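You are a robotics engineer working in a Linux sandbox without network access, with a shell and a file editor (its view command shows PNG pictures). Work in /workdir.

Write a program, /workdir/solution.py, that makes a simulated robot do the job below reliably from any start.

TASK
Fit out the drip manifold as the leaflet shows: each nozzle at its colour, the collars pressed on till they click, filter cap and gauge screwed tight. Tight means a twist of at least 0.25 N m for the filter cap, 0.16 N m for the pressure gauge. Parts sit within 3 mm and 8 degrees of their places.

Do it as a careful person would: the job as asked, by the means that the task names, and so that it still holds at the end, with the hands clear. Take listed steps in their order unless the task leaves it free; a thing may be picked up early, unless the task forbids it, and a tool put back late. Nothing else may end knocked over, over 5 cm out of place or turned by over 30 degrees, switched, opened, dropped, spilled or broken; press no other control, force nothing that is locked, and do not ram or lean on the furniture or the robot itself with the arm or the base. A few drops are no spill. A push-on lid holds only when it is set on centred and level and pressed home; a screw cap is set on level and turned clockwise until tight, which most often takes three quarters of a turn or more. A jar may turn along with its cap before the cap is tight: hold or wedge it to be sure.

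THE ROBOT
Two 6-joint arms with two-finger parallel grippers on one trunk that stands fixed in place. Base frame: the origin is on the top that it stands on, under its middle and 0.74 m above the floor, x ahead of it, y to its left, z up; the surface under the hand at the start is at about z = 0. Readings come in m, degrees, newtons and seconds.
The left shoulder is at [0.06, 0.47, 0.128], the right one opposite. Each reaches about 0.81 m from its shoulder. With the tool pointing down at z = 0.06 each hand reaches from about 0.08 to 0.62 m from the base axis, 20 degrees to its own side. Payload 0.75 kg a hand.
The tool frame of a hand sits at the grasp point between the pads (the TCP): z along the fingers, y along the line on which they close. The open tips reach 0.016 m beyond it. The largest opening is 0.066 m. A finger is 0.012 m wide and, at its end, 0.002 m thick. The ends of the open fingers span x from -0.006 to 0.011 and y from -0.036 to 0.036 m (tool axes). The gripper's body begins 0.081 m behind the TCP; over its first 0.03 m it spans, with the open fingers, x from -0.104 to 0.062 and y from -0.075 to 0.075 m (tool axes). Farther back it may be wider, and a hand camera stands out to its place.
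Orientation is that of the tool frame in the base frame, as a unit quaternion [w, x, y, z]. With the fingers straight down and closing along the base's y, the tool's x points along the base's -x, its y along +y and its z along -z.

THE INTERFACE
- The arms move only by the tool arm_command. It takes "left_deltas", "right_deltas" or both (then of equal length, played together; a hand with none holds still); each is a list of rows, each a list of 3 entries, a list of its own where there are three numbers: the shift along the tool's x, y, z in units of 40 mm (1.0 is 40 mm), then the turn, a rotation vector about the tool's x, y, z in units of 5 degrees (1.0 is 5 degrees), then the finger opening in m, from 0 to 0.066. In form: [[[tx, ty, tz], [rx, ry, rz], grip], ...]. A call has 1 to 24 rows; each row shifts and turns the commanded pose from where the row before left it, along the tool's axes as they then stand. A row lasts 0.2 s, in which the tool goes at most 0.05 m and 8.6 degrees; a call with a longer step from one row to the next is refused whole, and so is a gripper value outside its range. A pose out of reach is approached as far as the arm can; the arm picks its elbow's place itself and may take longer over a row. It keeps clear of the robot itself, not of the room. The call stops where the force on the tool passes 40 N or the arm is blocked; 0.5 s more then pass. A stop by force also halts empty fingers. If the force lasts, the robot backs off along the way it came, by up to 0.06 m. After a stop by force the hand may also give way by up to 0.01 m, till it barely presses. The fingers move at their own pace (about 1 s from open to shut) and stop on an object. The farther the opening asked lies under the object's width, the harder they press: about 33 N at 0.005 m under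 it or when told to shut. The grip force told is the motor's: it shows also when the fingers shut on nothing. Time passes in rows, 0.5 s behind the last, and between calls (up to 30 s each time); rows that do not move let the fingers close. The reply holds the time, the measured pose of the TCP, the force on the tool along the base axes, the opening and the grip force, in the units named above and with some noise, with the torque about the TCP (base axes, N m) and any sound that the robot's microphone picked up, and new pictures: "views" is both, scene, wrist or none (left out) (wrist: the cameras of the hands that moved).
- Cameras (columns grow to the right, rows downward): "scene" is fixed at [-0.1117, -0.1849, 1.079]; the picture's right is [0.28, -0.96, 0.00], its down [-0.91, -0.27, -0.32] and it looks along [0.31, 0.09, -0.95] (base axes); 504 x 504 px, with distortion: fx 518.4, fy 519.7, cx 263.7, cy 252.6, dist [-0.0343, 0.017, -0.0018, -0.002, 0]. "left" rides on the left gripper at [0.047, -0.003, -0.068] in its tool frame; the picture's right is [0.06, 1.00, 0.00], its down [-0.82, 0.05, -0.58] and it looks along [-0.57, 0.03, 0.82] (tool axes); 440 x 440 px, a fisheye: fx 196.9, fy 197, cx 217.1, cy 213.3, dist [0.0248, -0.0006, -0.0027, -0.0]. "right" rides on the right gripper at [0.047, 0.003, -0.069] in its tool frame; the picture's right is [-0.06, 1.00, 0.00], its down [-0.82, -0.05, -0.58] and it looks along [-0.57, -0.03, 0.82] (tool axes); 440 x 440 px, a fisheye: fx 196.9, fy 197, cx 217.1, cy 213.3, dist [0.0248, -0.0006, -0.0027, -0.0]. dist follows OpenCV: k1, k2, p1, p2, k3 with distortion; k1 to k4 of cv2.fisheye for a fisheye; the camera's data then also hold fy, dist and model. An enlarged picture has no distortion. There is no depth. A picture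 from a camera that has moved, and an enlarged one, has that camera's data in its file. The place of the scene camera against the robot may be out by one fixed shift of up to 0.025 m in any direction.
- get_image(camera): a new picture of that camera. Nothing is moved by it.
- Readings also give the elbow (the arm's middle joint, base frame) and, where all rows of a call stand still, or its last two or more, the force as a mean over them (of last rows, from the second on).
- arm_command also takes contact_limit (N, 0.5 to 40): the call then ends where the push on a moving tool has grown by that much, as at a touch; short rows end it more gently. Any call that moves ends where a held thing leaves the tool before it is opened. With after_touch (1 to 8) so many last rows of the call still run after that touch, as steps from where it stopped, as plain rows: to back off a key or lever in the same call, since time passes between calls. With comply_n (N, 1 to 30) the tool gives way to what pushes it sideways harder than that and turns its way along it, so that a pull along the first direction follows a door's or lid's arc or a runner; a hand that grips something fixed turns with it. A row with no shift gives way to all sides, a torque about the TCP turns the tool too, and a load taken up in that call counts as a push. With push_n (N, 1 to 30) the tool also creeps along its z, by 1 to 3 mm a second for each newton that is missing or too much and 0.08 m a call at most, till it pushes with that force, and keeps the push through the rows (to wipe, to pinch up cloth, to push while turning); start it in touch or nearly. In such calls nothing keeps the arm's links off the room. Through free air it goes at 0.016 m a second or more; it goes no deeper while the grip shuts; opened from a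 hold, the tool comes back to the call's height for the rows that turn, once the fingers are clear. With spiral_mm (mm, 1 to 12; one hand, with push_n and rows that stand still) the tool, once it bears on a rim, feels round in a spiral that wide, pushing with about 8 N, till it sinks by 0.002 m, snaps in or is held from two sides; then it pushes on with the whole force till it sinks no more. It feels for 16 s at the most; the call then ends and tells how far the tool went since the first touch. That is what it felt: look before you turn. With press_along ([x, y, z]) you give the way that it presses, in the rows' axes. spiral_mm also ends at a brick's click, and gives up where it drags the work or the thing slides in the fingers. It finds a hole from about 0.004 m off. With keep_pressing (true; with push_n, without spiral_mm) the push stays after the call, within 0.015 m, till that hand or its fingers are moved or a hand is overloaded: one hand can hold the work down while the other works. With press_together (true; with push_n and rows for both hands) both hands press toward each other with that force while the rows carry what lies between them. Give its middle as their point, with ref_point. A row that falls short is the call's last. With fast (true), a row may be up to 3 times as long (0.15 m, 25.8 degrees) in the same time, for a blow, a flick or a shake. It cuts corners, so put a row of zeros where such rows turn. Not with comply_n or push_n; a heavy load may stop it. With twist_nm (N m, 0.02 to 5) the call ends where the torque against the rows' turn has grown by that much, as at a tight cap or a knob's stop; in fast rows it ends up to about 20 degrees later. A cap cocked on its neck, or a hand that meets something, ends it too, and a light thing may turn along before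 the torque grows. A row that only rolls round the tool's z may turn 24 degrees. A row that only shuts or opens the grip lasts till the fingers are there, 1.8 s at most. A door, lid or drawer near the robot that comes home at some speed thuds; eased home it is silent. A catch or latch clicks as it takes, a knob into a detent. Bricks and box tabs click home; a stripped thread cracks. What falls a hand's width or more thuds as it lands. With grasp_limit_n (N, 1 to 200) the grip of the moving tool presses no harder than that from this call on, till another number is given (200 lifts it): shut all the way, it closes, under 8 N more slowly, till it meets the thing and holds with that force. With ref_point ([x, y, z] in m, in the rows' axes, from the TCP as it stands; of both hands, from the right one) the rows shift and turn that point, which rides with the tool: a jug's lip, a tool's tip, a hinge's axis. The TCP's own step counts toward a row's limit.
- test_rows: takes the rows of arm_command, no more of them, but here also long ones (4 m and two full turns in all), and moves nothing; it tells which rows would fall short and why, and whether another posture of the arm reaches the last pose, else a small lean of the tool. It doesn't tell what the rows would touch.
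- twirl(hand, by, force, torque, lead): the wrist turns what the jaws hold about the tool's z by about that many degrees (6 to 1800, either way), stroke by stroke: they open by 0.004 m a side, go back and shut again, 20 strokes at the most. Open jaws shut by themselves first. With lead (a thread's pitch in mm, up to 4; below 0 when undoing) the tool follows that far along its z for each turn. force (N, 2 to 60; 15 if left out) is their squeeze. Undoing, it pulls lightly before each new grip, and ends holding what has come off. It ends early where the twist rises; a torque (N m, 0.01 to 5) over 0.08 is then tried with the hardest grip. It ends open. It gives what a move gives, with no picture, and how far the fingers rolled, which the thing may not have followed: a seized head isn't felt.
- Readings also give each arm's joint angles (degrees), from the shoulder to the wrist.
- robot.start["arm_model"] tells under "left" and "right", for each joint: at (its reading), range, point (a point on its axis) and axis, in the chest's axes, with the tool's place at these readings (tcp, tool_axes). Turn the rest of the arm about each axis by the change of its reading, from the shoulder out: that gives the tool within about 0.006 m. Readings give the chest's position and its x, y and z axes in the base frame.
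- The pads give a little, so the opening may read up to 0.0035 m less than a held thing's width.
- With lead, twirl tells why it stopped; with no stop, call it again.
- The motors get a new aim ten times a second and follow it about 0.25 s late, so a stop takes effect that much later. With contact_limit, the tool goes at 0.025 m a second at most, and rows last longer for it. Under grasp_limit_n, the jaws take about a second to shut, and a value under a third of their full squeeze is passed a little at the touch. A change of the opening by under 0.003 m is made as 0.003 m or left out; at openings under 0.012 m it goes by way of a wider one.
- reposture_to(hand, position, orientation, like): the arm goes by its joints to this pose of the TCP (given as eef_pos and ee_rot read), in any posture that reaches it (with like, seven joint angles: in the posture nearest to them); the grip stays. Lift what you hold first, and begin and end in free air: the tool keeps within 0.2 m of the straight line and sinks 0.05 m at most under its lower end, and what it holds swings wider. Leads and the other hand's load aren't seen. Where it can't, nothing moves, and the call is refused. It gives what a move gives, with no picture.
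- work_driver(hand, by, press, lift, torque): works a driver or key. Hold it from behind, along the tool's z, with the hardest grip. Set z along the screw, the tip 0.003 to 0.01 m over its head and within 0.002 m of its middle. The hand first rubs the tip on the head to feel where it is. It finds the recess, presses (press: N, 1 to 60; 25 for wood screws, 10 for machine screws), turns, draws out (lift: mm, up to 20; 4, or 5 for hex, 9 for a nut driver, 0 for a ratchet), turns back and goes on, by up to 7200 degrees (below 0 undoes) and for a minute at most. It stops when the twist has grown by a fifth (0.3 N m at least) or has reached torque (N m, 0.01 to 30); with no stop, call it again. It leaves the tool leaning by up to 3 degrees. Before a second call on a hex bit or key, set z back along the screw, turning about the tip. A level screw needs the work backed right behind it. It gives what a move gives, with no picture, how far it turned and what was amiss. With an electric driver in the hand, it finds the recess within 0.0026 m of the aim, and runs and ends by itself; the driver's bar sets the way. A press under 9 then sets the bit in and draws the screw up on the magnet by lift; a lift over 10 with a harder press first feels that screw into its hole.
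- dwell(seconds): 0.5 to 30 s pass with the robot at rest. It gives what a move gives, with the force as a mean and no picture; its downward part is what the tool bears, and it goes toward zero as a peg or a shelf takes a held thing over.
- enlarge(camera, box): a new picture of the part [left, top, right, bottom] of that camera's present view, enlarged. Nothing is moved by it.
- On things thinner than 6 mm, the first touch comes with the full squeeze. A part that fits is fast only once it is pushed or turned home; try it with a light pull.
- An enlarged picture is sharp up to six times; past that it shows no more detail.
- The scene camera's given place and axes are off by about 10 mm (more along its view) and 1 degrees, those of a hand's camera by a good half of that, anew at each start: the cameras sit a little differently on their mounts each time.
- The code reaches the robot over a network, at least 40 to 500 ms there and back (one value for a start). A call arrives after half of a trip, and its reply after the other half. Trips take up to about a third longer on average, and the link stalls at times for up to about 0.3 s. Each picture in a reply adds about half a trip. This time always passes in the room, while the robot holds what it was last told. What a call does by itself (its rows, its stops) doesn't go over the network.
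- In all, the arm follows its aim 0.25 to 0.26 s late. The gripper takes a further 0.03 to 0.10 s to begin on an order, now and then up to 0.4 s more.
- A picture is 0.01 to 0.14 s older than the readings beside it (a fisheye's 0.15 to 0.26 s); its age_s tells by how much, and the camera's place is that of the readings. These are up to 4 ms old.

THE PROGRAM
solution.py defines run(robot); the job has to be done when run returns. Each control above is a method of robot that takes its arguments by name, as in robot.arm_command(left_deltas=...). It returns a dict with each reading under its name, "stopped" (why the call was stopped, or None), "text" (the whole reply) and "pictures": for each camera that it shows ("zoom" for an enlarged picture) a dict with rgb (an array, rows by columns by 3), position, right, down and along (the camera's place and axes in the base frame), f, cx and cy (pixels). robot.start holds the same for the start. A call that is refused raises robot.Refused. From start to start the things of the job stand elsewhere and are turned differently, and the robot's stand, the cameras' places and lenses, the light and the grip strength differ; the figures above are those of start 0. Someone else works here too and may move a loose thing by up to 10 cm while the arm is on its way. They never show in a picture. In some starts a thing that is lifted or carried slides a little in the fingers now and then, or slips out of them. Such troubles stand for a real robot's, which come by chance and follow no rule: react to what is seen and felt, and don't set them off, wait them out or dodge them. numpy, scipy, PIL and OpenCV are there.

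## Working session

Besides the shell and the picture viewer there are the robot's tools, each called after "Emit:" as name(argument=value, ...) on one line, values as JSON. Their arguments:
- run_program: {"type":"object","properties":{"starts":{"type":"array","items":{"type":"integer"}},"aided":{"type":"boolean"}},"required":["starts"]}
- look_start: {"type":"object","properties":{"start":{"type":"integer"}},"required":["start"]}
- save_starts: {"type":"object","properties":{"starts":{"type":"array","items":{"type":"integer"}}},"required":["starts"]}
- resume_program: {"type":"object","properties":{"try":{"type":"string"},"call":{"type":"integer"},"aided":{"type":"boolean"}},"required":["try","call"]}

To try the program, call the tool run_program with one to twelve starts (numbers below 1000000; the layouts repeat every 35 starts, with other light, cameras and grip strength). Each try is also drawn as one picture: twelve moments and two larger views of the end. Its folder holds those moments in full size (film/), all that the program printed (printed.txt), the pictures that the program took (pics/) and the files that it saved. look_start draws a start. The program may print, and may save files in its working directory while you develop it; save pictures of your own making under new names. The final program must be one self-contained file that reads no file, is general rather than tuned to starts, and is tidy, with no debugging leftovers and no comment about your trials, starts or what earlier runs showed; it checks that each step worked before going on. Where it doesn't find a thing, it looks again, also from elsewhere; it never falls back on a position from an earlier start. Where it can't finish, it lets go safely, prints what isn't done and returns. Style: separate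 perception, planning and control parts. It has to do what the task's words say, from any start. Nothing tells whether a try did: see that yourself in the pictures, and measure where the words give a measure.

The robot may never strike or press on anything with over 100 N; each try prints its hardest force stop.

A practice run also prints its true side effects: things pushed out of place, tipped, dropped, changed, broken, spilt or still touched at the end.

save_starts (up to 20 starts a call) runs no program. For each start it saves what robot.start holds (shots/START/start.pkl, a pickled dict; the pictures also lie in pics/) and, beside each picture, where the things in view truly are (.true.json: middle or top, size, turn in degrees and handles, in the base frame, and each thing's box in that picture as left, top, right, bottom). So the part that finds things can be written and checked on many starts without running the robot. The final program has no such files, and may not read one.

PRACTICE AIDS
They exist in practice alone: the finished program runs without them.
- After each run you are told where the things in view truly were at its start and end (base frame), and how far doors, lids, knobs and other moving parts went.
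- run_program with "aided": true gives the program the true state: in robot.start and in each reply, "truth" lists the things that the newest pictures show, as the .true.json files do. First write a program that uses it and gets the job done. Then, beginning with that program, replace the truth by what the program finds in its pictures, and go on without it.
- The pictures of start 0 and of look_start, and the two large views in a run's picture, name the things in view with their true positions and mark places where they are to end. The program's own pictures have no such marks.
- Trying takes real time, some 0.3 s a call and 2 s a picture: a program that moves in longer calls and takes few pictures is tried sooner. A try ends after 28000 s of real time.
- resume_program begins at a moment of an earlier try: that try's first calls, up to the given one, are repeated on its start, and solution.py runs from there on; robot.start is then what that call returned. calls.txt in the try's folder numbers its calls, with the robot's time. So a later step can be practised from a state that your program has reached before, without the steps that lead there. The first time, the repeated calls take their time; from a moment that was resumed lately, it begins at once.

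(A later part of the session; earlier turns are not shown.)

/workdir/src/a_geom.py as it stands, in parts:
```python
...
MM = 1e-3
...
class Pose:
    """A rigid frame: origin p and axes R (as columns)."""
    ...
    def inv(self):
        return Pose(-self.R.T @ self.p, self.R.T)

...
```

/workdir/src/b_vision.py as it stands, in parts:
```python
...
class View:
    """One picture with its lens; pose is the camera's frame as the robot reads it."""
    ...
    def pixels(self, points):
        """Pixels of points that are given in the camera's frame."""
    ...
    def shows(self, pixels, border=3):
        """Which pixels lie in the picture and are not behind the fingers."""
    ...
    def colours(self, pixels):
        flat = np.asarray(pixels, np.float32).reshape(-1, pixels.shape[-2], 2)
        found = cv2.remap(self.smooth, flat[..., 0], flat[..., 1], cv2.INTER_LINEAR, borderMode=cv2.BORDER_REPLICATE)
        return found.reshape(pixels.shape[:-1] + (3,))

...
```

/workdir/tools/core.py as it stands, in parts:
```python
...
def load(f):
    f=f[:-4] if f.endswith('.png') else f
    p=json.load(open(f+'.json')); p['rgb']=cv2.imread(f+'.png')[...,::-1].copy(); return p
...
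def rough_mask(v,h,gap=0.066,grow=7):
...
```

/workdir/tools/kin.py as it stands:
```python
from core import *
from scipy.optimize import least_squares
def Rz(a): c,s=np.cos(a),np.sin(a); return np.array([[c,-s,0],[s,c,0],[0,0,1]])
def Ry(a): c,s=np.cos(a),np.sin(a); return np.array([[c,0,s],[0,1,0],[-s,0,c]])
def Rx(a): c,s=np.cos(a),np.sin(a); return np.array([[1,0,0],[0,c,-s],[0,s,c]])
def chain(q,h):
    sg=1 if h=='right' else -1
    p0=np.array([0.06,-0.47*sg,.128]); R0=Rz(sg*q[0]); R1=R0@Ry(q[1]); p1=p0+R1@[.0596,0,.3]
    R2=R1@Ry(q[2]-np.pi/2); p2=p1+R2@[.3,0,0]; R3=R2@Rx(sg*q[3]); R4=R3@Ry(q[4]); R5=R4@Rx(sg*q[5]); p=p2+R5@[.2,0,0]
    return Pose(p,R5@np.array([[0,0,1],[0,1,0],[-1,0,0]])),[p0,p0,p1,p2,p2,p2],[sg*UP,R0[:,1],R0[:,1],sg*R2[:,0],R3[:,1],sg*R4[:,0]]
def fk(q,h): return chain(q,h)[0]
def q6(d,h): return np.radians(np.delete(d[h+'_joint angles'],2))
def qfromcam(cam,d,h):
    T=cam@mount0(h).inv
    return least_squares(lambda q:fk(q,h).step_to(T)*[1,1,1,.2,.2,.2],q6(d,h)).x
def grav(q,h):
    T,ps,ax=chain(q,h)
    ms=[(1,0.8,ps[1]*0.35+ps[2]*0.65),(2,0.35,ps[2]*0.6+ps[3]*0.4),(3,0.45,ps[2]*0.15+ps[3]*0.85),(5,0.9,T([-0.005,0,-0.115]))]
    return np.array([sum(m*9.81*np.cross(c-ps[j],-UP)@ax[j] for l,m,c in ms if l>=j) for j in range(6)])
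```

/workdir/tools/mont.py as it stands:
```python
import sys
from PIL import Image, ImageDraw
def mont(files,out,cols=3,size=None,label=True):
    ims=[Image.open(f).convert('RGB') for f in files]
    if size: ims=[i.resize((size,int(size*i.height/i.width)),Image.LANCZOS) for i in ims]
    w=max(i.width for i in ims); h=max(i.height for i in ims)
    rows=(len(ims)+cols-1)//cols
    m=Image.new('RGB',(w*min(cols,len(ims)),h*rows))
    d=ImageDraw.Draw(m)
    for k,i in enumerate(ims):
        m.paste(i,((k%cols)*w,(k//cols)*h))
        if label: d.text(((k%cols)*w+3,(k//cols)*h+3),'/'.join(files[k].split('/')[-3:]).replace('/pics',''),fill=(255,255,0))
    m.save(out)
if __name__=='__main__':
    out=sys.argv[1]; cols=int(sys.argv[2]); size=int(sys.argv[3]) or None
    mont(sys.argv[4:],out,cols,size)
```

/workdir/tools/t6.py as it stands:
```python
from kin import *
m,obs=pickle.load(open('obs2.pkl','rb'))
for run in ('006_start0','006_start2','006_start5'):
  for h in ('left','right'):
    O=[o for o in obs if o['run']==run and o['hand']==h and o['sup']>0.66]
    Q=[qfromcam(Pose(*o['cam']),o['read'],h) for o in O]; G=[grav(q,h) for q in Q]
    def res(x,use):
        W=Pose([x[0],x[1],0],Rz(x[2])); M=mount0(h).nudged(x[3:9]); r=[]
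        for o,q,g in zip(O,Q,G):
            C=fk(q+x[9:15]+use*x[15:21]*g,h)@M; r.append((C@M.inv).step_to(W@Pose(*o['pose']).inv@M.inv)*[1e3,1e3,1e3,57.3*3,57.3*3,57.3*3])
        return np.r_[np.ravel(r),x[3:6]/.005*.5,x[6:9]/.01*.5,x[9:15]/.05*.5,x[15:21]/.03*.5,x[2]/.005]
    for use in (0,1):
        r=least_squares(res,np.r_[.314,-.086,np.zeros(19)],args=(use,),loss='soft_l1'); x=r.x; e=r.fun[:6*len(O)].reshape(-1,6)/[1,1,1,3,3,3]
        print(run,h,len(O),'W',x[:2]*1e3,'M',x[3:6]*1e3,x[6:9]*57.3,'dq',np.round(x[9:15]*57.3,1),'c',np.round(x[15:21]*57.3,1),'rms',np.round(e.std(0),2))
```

```bash
cd /workdir/tools; cat t3.py t4.py t5.py; python - <<'E'
import pickle
m,obs=pickle.load(open('obs2.pkl','rb')); print({k:round(v,2) for k,v in m.items()})
E
sed -n '/def run/,$p' ../runs/006_start0/solution.py; cat ../src/explib.py
```

```text
from core import *
v=View(load('../runs/006_start2/pics/005_zoom')); M=mount0('left')
def tri(obs):  # (pixel, y offset of finger)
    A=np.zeros((3,3));b=np.zeros(3)
    for uv,dy in obs:
        d=M.R@v.rays(np.array(uv)); Q=np.eye(3)-np.outer(d,d); A+=Q; b+=Q@(M.p-[0,dy*MM,0])
    return np.linalg.solve(A,b)/MM
print('A',tri([((103,138.5),-33),((188.5,143.3),-10)]),tri([((344.5,152.5),33),((262,148),10)]))
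print('B',tri([((107.5,169),-33),((188.5,173),-10)]),tri([((335.5,181),33),((257.5,178.5),10)]))
print('apex',tri([((78.5,198),-33),((175,207),-10)]),tri([((366.5,212),33),((274,209),10)]))
print('knee in',tri([((30,355),-20),((110,358),-10)]),tri([((363,366+0),10),((268,366),0)]))
def plane(l,dy):
    a,b=[M.R@v.rays(np.array(p,float)) for p in l]; n=unit(np.cross(a,b)); return n,n@(M.p-[0,dy*MM,0])/MM
def line(obs,zs):
    pl=[plane(*o) for o in obs]; out=[]
    for z in zs: out.append(np.r_[np.linalg.lstsq(np.array([n[:2] for n,d in pl]),np.array([d-n[2]*z for n,d in pl]),rcond=None)[0],z])
    return np.array(out)
print('far inner',line([(((107.5,169),(7,440)),-33),(((188.5,173),(125,440)),-10)],[14,-30]),line([(((335.5,181),(418,440)),33),(((257.5,178.5),(318,440)),10)],[14,-30]))
print('near outer',line([(((98,138),(0,175)),-33),(((222,146),(70,260)),0)],[14,-20]),line([(((349.5,153),(440,197)),33),(((230,146.5),(400,273)),0)],[14,-20]))
print('near inner',line([(((344.5,152.5),(440,228)),33),(((262,148),(355,285)),10)],[14,-20]))
from manif import *
m=dict(M0); m.update(o_r1=14.2,o_r2=11,o_r3=5.8,o_r4=4.6,o_z0=53,o_z1=62,o_z2=70,o_z3=68.5,s_z0=68,s_z1=78,s_z2=79,s_r0=11,h_z0=58,h_z1=78,h_z2=94,h_z3=91,h_r1=26,h_r0=20)
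S=build(m); flat=Shape(*S.pieces[:2],S.pieces[-1])
obs=[]
for run in ('006_start0','006_start2','006_start5'):
    P=runpics(run)
    for a,b in zip(P,P[1:]):
        if a[1]=='scene' or not a[0].endswith(a[1]+'.png'): continue
        v=View(load(a[0])); z=View(load(b[0])); rough_mask(v,a[1]); rough_mask(z,a[1])
        P0=v.pose.inv@Pose([0.314,-0.086,0]); best=None
        for rz in (-4,0,4):
            P1=Pose(R=turn([0,0,rz*DEG]))@P0; ol=Outline(v,S,P1)
            if len(ol.points)<50: continue
            sh,sc=best_shift(v,ol,30,1.5); c=np.median(ol.pixels,0); P1=Pose(R=turn_between(v.rays(c),v.rays(c+sh)))@P1
            F=fit_shape([(v,Pose())],S,P1,P1,spread(.02,.1),(6,4,3,2))
            if best is None or F.support>best.support: best=F
        if best is None: continue
        F=fit_shape([(v,Pose()),(z,Pose())],S,best.pose,best.pose,spread(.02,.1),(4,3,2))
        obs.append(dict(run=run,hand=a[1],files=(a[0],b[0]),read=a[2],pose=F.pose,sup=F.support,n=F.count,cam=v.pose))
print([(round(o['sup'],2)) for o in obs])
pickle.dump((m,[{**o,'pose':(o['pose'].p,o['pose'].R),'cam':(o['cam'].p,o['cam'].R)} for o in obs]),open('obs.pkl','wb'))
ims=[]
for o in obs[3:48:6]:
    v=View(load(o['files'][1])); rough_mask(v,o['hand']); ims.append(overlay(v,[(S,o['pose'])],1.1,f"{o['sup']:.2f}",1.3))
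save('../v/a.png',grid(ims,4))
from manif import *
m,obs=pickle.load(open('obs.pkl','rb'))
for o in obs:
    o['pose']=Pose(*o['pose']); o['prior']=o['pose']; o['info']=spread(.05,.3); o['views']=[]
    for f in o['files']:
        v=View(load(f)); rough_mask(v,o['hand'],grow=4); o['views'].append((v,0))
good=[o for o in obs if o['sup']>0.5]
free=[k for k in m if k not in('pz','o_r0','pzc','pr')]
B=lambda m,a:build(m)
m=bundle(B,m,free,good[::2],reaches=(5,4,3,3,2,2))
m=bundle(B,m,free+['pzc','pr'],good,reaches=(2,1.5,1.5))
S=build(m)
for o in obs:
    F=fit_shape([(v,Pose()) for v,_ in o['views']],S,o['pose'],o['pose'],spread(.02,.1),(4,3,2,1.5)); o['pose']=F.pose; o['sup']=F.support; o['cov']=F.covariance
print([(round(o['sup'],2)) for o in obs])
pickle.dump((m,[{**{k:v for k,v in o.items() if k not in('views','prior')},'pose':(o['pose'].p,o['pose'].R)} for o in obs]),open('obs2.pkl','wb'))
W=Pose([0.314,-0.086,0]); ims=[]
for f in ['005_start0/pics/037_zoom','005_start0/pics/043_zoom','005_start0/pics/049_zoom','005_start0/pics/055_zoom','005_start0/pics/088_zoom','004_start0/pics/006_zoom']:
    v=View(load('../runs/'+f)); P=v.pose.inv@W; best=None
    for d in (-0.008,0,0.008):
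        P1=P.shifted([0,0,d]); sh,sc=best_shift(v,Outline(v,S,P1),70,2.5)
        c=v.centre*0+220; P1=Pose(R=turn_between(v.rays(c),v.rays(c+sh)))@P1
        F=fit_shape([(v,Pose())],S,P1,P1,spread(.02,.05),(12,8,6,4,3,2))
        if best is None or F.support>best.support: best=F
    ims.append(overlay(v,[(S,best.pose)],1.5,f'{best.support:.2f}',1.3))
save('../v/a.png',grid(ims,3))
{'pz': 14, 'px0': np.float64(-52.9), 'px1': np.float64(54.32), 'py0': np.float64(-164.81), 'py1': np.float64(305.11), 'lx0': np.float64(-53.0), 'lx1': np.float64(-27.68), 'ly': np.float64(140.29), 'rx0': np.float64(-49.55), 'rx1': np.float64(-30.71), 'ry': np.float64(18.75), 'ly0': np.float64(-0.05), 'pr': np.float64(16.39), 'pzc': np.float64(33.43), 'o_r0': 11, 'o_z0': np.float64(53.5), 'o_r1': np.float64(14.36), 'o_z1': np.float64(62.53), 'o_r2': np.float64(11.07), 'o_z2': np.float64(71.4), 'o_r3': np.float64(4.85), 'o_r4': np.float64(4.97), 'o_z3': np.float64(70.76), 's_y': np.float64(177.79), 's_r0': np.float64(11.0), 's_z0': np.float64(63.8), 's_r1': np.float64(4.66), 's_z1': np.float64(78.0), 's_r2': np.float64(4.06), 's_z2': np.float64(73.8), 'h_y': np.float64(254.42), 'h_r0': np.float64(23.61), 'h_z0': np.float64(52.24), 'h_r1': np.float64(26.72), 'h_z1': np.float64(73.17), 'h_r2': np.float64(20.89), 'h_z2': np.float64(89.83), 'h_r3': np.float64(15.91), 'h_r4': np.float64(16.0), 'h_z3': np.float64(91.0)}
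def run(robot):
    rb=Log(robot); rng=np.random.default_rng(1)
    try:
        go(rb,'left',[0.36,0.42,0.25],ori()); go(rb,'right',[0.36,-0.40,0.25],ori())
        for h,sg in (('left',1),('right',-1)):
            for g in (0.066,0.04,0.02,0.0,0.066):
                step(rb,h,[0,0,0],g=g); rb.dwell(seconds=0.5); rb.enlarge(camera=h,box=[117,130,317,330])
            for i in range(22):
                y=sg*rng.uniform(-0.08,0.28); x=rng.uniform(0.24,0.37); z=rng.uniform(0.135,0.22)
                if h=='left' and y>0.08: z=max(z,0.16)
                if h=='right': y=max(y,-0.24)
                yaw=-sg*rng.uniform(-40,120); pitch=rng.uniform(-30,25)*(i>5); roll=rng.uniform(-20,20)*(i>10)
                try: go(rb,h,[x,y,z],ori(yaw,pitch,roll))
                except rb.Refused: continue
                rb.dwell(seconds=1.0); rb.get_image(camera=h); rb.enlarge(camera=h,box=[97,10,337,250])
            go(rb,h,[0.36,0.42*sg,0.25],ori())
        rb.get_image(camera='scene')
        print([d['stopped'] for n,k,d in rb.log if d.get('stopped')])
    finally: rb.save()
import numpy as np, pickle, time
from scipy.spatial.transform import Rotation as Rot
def q2R(q): return Rot.from_quat([q[1],q[2],q[3],q[0]]).as_matrix()
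def R2q(R):
    x,y,z,w=Rot.from_matrix(R).as_quat(); return [float(w),float(x),float(y),float(z)]
DOWN=np.diag([-1.,1.,-1.])
def ori(yaw=0,pitch=0,roll=0):
    return Rot.from_euler('z',yaw,degrees=True).as_matrix()@DOWN@Rot.from_euler('yx',[pitch,roll],degrees=True).as_matrix()
class Log:
    def __init__(s,robot): s.r=robot; s.log=[]; s.start=robot.start; s.Refused=robot.Refused; s.last=robot.start; s.add('start',{},robot.start)
    def add(s,n,k,r):
        d={a:b for a,b in r.items() if a!='pictures'}
        d['pictures']={c:{a:b for a,b in p.items() if a!='rgb'} for c,p in (r.get('pictures') or {}).items()}
        s.log.append((n,k,d))
        if 'left_eef_pos' in r: s.last=r
    def __getattr__(s,n):
        def f(**k):
            r=getattr(s.r,n)(**k); s.add(n,k,r); return r
        return f
    def save(s): pickle.dump(s.log,open('log.pkl','wb'))
def pose(r,h): return np.array(r[h+'_eef_pos']),q2R(r[h+'_ee_rot'])
def go(rb,h,p,R): return rb.reposture_to(hand=h,position=[float(x) for x in p],orientation=R2q(R))
def step(rb,h,d,rot=(0,0,0),g=0.066,n=1,extra=0,**k):
    rows=[[[float(x)/0.04/n for x in d],[float(x)/5/n for x in rot],g]]*n+[[[0,0,0],[0,0,0],g]]*extra
    return rb.arm_command(**{h+'_deltas':rows},**k)
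CAMT={'left':np.array([0.047,-0.003,-0.068]),'right':np.array([0.047,0.003,-0.069])}
def aim(rb,h,target,dist,yaw,pitch,roll=0,off=12):
    """camera looks at target, seen off degrees above the picture's middle"""
    R=ori(yaw,pitch,roll); a=np.radians(34.7-off); d=np.array([-np.sin(a),0,np.cos(a)])
    p=np.array(target)-R@(CAMT[h]+d*dist)
    go(rb,h,p,R); rb.dwell(seconds=0.6); return p
def zoom(rb,h,half,off=12):
    c=np.array([217,213-197*np.radians(off)]); w=197*np.radians(half)
    return rb.enlarge(camera=h,box=[int(c[0]-w),int(c[1]-w),int(c[0]+w),int(c[1]+w)])
```

```bash
cd /workdir/tools; P=../runs/005_start0/pics; python mont.py ../v/a.png 3 560 $P/007_zoom.png $P/019_zoom.png $P/025_zoom.png $P/031_zoom.png $P/061_zoom.png $P/070_zoom.png
```

```text
(no output)
```

View /workdir/v/a.png

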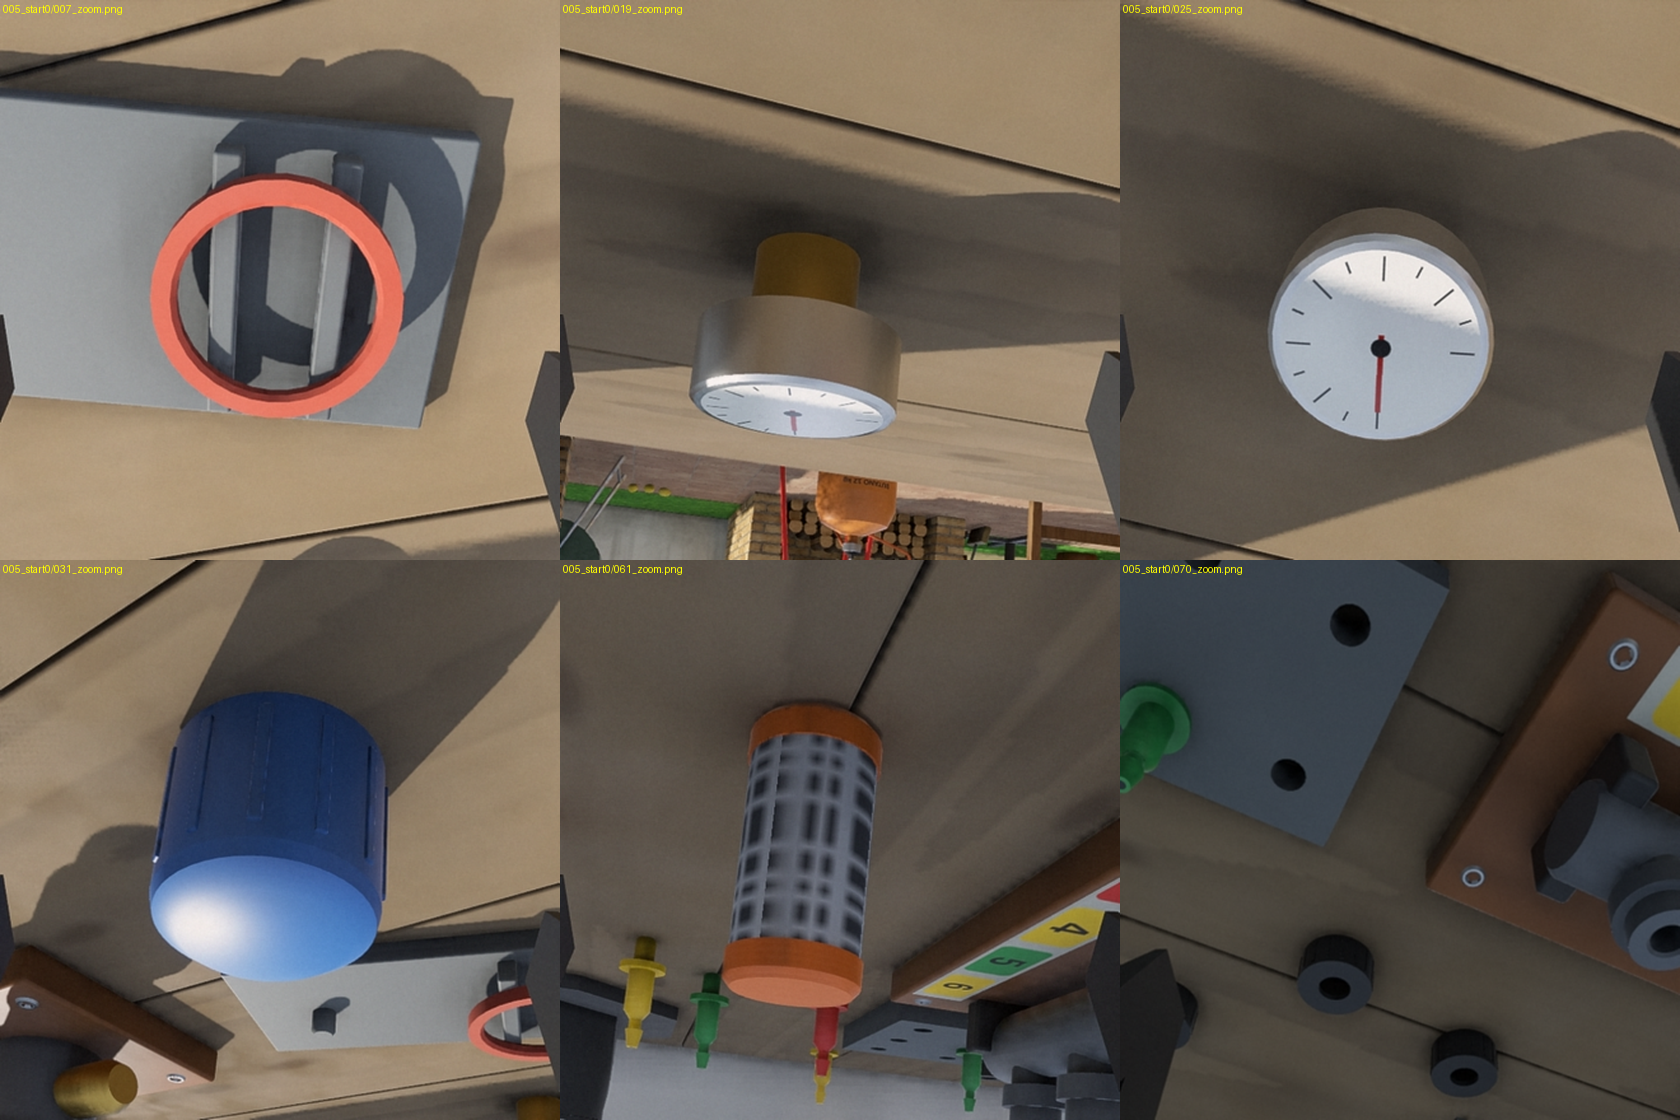

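```bash
cd /workdir/tools; python t6.py; python t8.py 2>&1 | tail -12; cat t8.py | head -30; python - <<'E'
from core import *
p=load('../runs/006_start2/pics/005_zoom'); print({k:v for k,v in p.items() if k!='rgb'})
L=pickle.load(open('../runs/005_start0/log.pkl','rb'))
for i,(n,k,d) in enumerate(L):
    if n in('reposture_to',) and 'right' in str(k): print(i,n,d['right_eef_pos'],d['clock'])
E
```

```text
006_start0 left 17 W [310.829 -92.492] M [ 2.494  1.452 -2.65 ] [ 0.294 -0.091 -0.105] dq [-0.2 -0.1  0.6  1.3 -1.5  2.4] c [0. 0. 0. 0. 0. 0.] rms [0.27 0.71 0.49 0.09 0.11 0.1 ]
006_start0 left 17 W [312.369 -92.729] M [ 2.387  1.677 -2.327] [ 0.336 -0.117 -0.103] dq [-0.3  0.5  0.2  1.3 -1.3  2.2] c [ 0.  -0.  -0.   0.2  0.6 -0.1] rms [0.27 0.56 0.39 0.13 0.1  0.1 ]
006_start0 right 17 W [307.516 -91.857] M [ 7.108 -2.912 -2.162] [ 0.076 -0.251  0.071] dq [ 1.2 -0.   0.3 -3.2  0.3  0.9] c [0. 0. 0. 0. 0. 0.] rms [0.21 0.2  0.48 0.09 0.12 0.1 ]
006_start0 right 17 W [308.881 -91.48 ] M [ 7.282 -2.938 -2.934] [ 0.097 -0.256  0.068] dq [ 1.1  0.6  1.  -3.2  0.3  0.8] c [ 0.  -0.  -0.2 -0.2 -0.1 -0.8] rms [0.2  0.19 0.36 0.06 0.09 0.09]
006_start2 left 16 W [313.906 -90.189] M [ 9.127 -2.212  3.12 ] [-0.449 -0.159  0.025] dq [ 0.4 -0.   0.5 -1.  -2.2 -0.1] c [0. 0. 0. 0. 0. 0.] rms [0.29 0.66 0.53 0.1  0.18 0.12]
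006_start2 left 16 W [315.626 -90.631] M [ 9.051 -1.908  3.247] [-0.372 -0.151  0.026] dq [ 0.3  0.6  0.1 -1.1 -2.1 -0.2] c [-0.  -0.1 -0.   0.1  0.5 -0.1] rms [0.31 0.5  0.4  0.11 0.18 0.12]
006_start2 right 16 W [322.065 -88.115] M [ 0.488 -0.039 -5.277] [-0.787 -0.514  0.03 ] dq [-1.1 -0.2 -0.   3.7 -4.   0.8] c [0. 0. 0. 0. 0. 0.] rms [0.43 0.41 0.75 0.13 0.23 0.15]
006_start2 right 16 W [324.393 -87.818] M [ 0.776 -0.197 -6.439] [-0.81  -0.557  0.027] dq [-1.2  0.9  1.6  3.7 -3.8  0.6] c [-0.  -0.1 -0.5 -0.1 -0.  -0.4] rms [0.37 0.32 0.5  0.15 0.12 0.14]
006_start5 left 7 W [301.644 -92.895] M [-1.859  1.063 -1.323] [-0.418  0.014  0.151] dq [-0.9 -0.1  0.   2.9  2.3 -5.6] c [0. 0. 0. 0. 0. 0.] rms [3.88 3.46 0.96 0.23 0.07 3.29]
006_start5 left 7 W [304.871 -93.813] M [-1.27   1.381 -2.807] [-0.196  0.102  0.15 ] dq [-1.1  1.2 -2.2  2.7  2.2 -5.8] c [-0.  -0.1  0.4  0.3 -0.  -0. ] rms [3.6  3.24 0.73 0.26 0.06 3.31]
006_start5 right 12 W [311.145 -92.488] M [ 2.266 -1.255  4.242] [ 0.01  -0.325  0.058] dq [ 1.2  0.4 -0.1 -3.6 -0.2  1.1] c [0. 0. 0. 0. 0. 0.] rms [0.21 0.26 0.37 0.06 0.08 0.15]
006_start5 right 12 W [312.25  -92.481] M [ 2.401 -1.193  4.323] [ 0.04  -0.358  0.053] dq [ 1.   0.8  0.6 -3.5 -0.1  1. ] c [-0.  -0.  -0.2  0.2  0.4 -0.5] rms [0.16 0.19 0.24 0.08 0.09 0.12]
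   1 18 [-0.235 -0.086  0.232  0.051] res 0.103 g [3.1 9.4] creep 0.07
   2 18 [ 0.773 -0.324  3.033 -0.633] res 0.188 g [3.9 4.4] creep 0.14
   3 12 [-0.004 -0.908  0.104 -0.279] res 0.102 g [-0.3  0.2] creep 0.03
   4 17 [0.155 0.332 0.182 0.703] res 0.154 g [-0.2  0.2] creep 0.04
   5 19 [ 0.081 -0.036  0.211 -0.104] res 0.154 g [-0.  0.] creep 0.03
006_start5 right q3 range [-24.4    30.326] q4 [ 37.469 116.863]
   0 16 [-0.077  0.     0.112  0.   ] res 0.086 g [0. 0.] creep 0.02
   1 17 [-0.002 -0.134  0.394  0.04 ] res 0.153 g [5.  9.5] creep 0.09
   2 18 [ 0.452 -0.216  0.174  0.01 ] res 0.284 g [3.8 4.4] creep 0.18
   3 12 [ 0.022 -0.434  0.175  0.434] res 0.115 g [-0.3  0.3] creep 0.09
   4 18 [0.015 0.505 0.14  1.228] res 0.214 g [-0.3  0.4] creep 0.09
   5 18 [ 0.013 -0.906  0.21  -0.236] res 0.153 g [-0.  0.] creep 0.12
from kin import *
def q2R(q): return Rotation.from_quat([q[1],q[2],q[3],q[0]]).as_matrix()
def ik(T,h,q0): return least_squares(lambda q:fk(q,h).step_to(T)*[1,1,1,.2,.2,.2],q0).x
for run in ('006_start0','006_start2','006_start5'):
  L=pickle.load(open(f'../runs/{run}/log.pkl','rb'))
  for h in ('left','right'):
    rows=[];prev=L[0][2]
    for i,(n,k,d) in enumerate(L):
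        if n=='reposture_to' and k['hand']==h and i+1<len(L) and L[i+1][0]=='dwell':
            d2=L[i+1][2]; qm=ik(Pose(d2[h+'_eef_pos'],q2R(d2[h+'_ee_rot'])),h,q6(d2,h)); qm=(qm+q6(d2,h))/2
            qc=ik(Pose(k['position'],q2R(k['orientation'])),h,qm)
            rows.append((qm-q6(prev,h),qc-qm,grav(qm,h),q6(d2,h)-q6(d,h),qm))
        if 'left_eef_pos' in d: prev=d
    mv,lag,g,cr,Q=[np.array(x) for x in zip(*rows)]
    print(run,h,'q3 range',np.degrees([Q[:,3].min(),Q[:,3].max()]), 'q4',np.degrees([Q[:,4].min(),Q[:,4].max()]))
    for j in range(6):
        ok=np.abs(mv[:,j])>2*DEG; s=np.sign(mv[ok,j]); A=np.c_[np.ones(ok.sum()),g[ok,j],s,s*np.abs(g[ok,j])]
        x=np.linalg.solve(A.T@A+np.diag([.01,.01,.001,.01]),A.T@lag[ok,j]*57.3); print('  ',j,ok.sum(),x,'res',round(np.std(lag[ok,j]*57.3-A@x),3),'g',np.round([g[:,j].min(),g[:,j].max()],1),'creep',round(np.abs(cr[:,j]).mean()*57.3,2))
{'position': [0.3126, 0.4184, 0.318], 'right': [-0.0591, 0.9982, 0.0015], 'down': [0.8213, 0.0477, 0.5684], 'along': [0.5674, 0.0348, -0.8227], 'f': 349.0, 'cx': 220.0, 'cy': 177.1, 'age_s': 0.238}
1 reposture_to [0.3008, -0.3991, 0.2462] 1.5
54 reposture_to [0.2991, -0.3998, 0.2454] 65.6
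55 reposture_to [0.2639, -0.3034, 0.2002] 67.3
56 reposture_to [0.2655, -0.2958, 0.1863] 68.5
59 reposture_to [0.2655, -0.2957, 0.1861] 70.9
60 reposture_to [0.4083, -0.2907, 0.1527] 72.5
61 reposture_to [0.4127, -0.2888, 0.0607] 73.7
64 reposture_to [0.4097, -0.2896, 0.1451] 76.4
65 reposture_to [0.4304, -0.2594, 0.1537] 78.0
66 reposture_to [0.4315, -0.2587, 0.0661] 79.1
69 reposture_to [0.4294, -0.2597, 0.1421] 81.7
70 reposture_to [0.3262, -0.1528, 0.1472] 82.9
71 reposture_to [0.3263, -0.1535, 0.1082] 84.0
```

```bash
cd /workdir/tools; cat > c1.py <<'E'
from core import *
m,obs=pickle.load(open('obs2.pkl','rb'))
def hsv(c):
    h=cv2.cvtColor(np.float32(c).reshape(1,-1,3)/255,cv2.COLOR_RGB2HSV)[0]; h[:,0]=(h[:,0]+30)%360-30; return h
for run in ('006_start0','006_start2','006_start5'):
  for hand in('left','right'):
    S={k:[] for k in 'G R Y white plate table'.split()}
    for o in obs:
        if o['run']!=run or o['hand']!=hand or o['sup']<0.66: continue
        v=View(load(o['files'][0])); rough_mask(v,hand); P=Pose(*o['pose'])
        for k,c in enumerate('GRRYGY'):
            for nm,pt in ((c,(-40,115-46*k+12,14)),(c,(-40,115-46*k-12,14)),('white',(-40,115-46*k+23,14)),('plate',(-45,150+k*10,14)),('table',(-100,115-46*k,0))):
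                px=v.pixels(P(np.array(pt)*MM))
                if v.shows(px[None])[0] and P.inv.p[0]<0.0: S[nm].append(v.colours(px[None])[0])
    print(run,hand)
    for k,c in S.items():
        if c: h=hsv(c); print('   ',k,len(c),'H',np.percentile(h[:,0],[5,50,95]).round(),'S',np.percentile(h[:,1],[5,50,95]).round(2),'V',np.percentile(h[:,2],[5,50,95]).round(2))
E
python c1.py; python mont.py ../v/a.png 5 380 ../shots/{0,1,3,4,7,9,11,13,16,18}/pics/*scene.png
```

```text
006_start0 left
    G 35 H [142. 142. 143.] S [0.58 0.62 0.64] V [0.37 0.39 0.43]
    R 35 H [-2. -2. -1.] S [0.67 0.69 0.71] V [0.46 0.5  0.54]
    Y 23 H [50. 51. 51.] S [0.62 0.73 0.76] V [0.55 0.58 0.62]
    white 49 H [ -5. 138. 241.] S [0.02 0.06 0.24] V [0.45 0.5  0.53]
    plate 74 H [19. 21. 22.] S [0.41 0.47 0.54] V [0.26 0.31 0.51]
    table 42 H [29. 31. 34.] S [0.19 0.2  0.22] V [0.3  0.33 0.36]
006_start0 right
    G 37 H [142. 143. 144.] S [0.56 0.62 0.63] V [0.43 0.46 0.5 ]
    R 42 H [-2. -2. -1.] S [0.63 0.67 0.68] V [0.53 0.55 0.59]
    Y 33 H [52. 53. 54.] S [0.69 0.72 0.73] V [0.59 0.64 0.69]
    white 56 H [ 32. 189. 210.] S [0.04 0.07 0.13] V [0.53 0.57 0.62]
    plate 60 H [19. 22. 24.] S [0.34 0.42 0.52] V [0.3  0.35 0.53]
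    table 48 H [35. 37. 38.] S [0.18 0.19 0.2 ] V [0.35 0.38 0.42]
006_start2 left
    G 32 H [142. 142. 143.] S [0.56 0.61 0.63] V [0.37 0.41 0.45]
    R 34 H [-2. -2. -1.] S [0.66 0.7  0.7 ] V [0.48 0.51 0.57]
    Y 22 H [51. 51. 51.] S [0.59 0.73 0.75] V [0.54 0.61 0.65]
    white 47 H [ -5. 138. 259.] S [0.01 0.06 0.22] V [0.48 0.51 0.58]
    plate 71 H [19. 22. 24.] S [0.4  0.47 0.55] V [0.27 0.31 0.54]
    table 40 H [19. 31. 33.] S [0.19 0.2  0.3 ] V [0.24 0.34 0.39]
006_start2 right
    G 32 H [142. 142. 143.] S [0.56 0.59 0.61] V [0.48 0.54 0.6 ]
    R 43 H [-2. -2. -2.] S [0.64 0.67 0.68] V [0.61 0.68 0.74]
    Y 26 H [51. 51. 52.] S [0.69 0.72 0.72] V [0.69 0.74 0.81]
    white 53 H [ 18. 205. 278.] S [0.02 0.05 0.11] V [0.6  0.66 0.74]
    plate 54 H [16. 20. 24.] S [0.36 0.43 0.52] V [0.35 0.43 0.67]
    table 41 H [ 3. 29. 31.] S [0.2  0.21 0.51] V [0.36 0.47 0.52]
006_start5 left
    G 14 H [145. 145. 146.] S [0.58 0.61 0.63] V [0.45 0.51 0.53]
    R 18 H [-3. -2. -2.] S [0.6  0.65 0.68] V [0.54 0.62 0.63]
    Y 10 H [53. 54. 54.] S [0.55 0.66 0.7 ] V [0.6  0.71 0.73]
    white 22 H [-10. 147. 205.] S [0.05 0.1  0.23] V [0.57 0.62 0.7 ]
    plate 33 H [19. 22. 24.] S [0.33 0.41 0.48] V [0.32 0.42 0.68]
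    table 19 H [ 21.  35. 219.] S [0.13 0.15 0.63] V [0.35 0.42 0.74]
006_start5 right
    G 22 H [143. 143. 144.] S [0.56 0.61 0.63] V [0.46 0.55 0.59]
    R 23 H [-2. -2. -1.] S [0.62 0.66 0.67] V [0.59 0.63 0.69]
    Y 24 H [53. 54. 54.] S [0.69 0.7  0.72] V [0.72 0.76 0.82]
    white 33 H [ 18. 177. 201.] S [0.04 0.08 0.13] V [0.6  0.67 0.71]
    plate 30 H [19. 22. 24.] S [0.33 0.4  0.52] V [0.32 0.42 0.59]
    table 35 H [ 22.  38. 217.] S [0.15 0.18 0.58] V [0.31 0.47 0.53]
```

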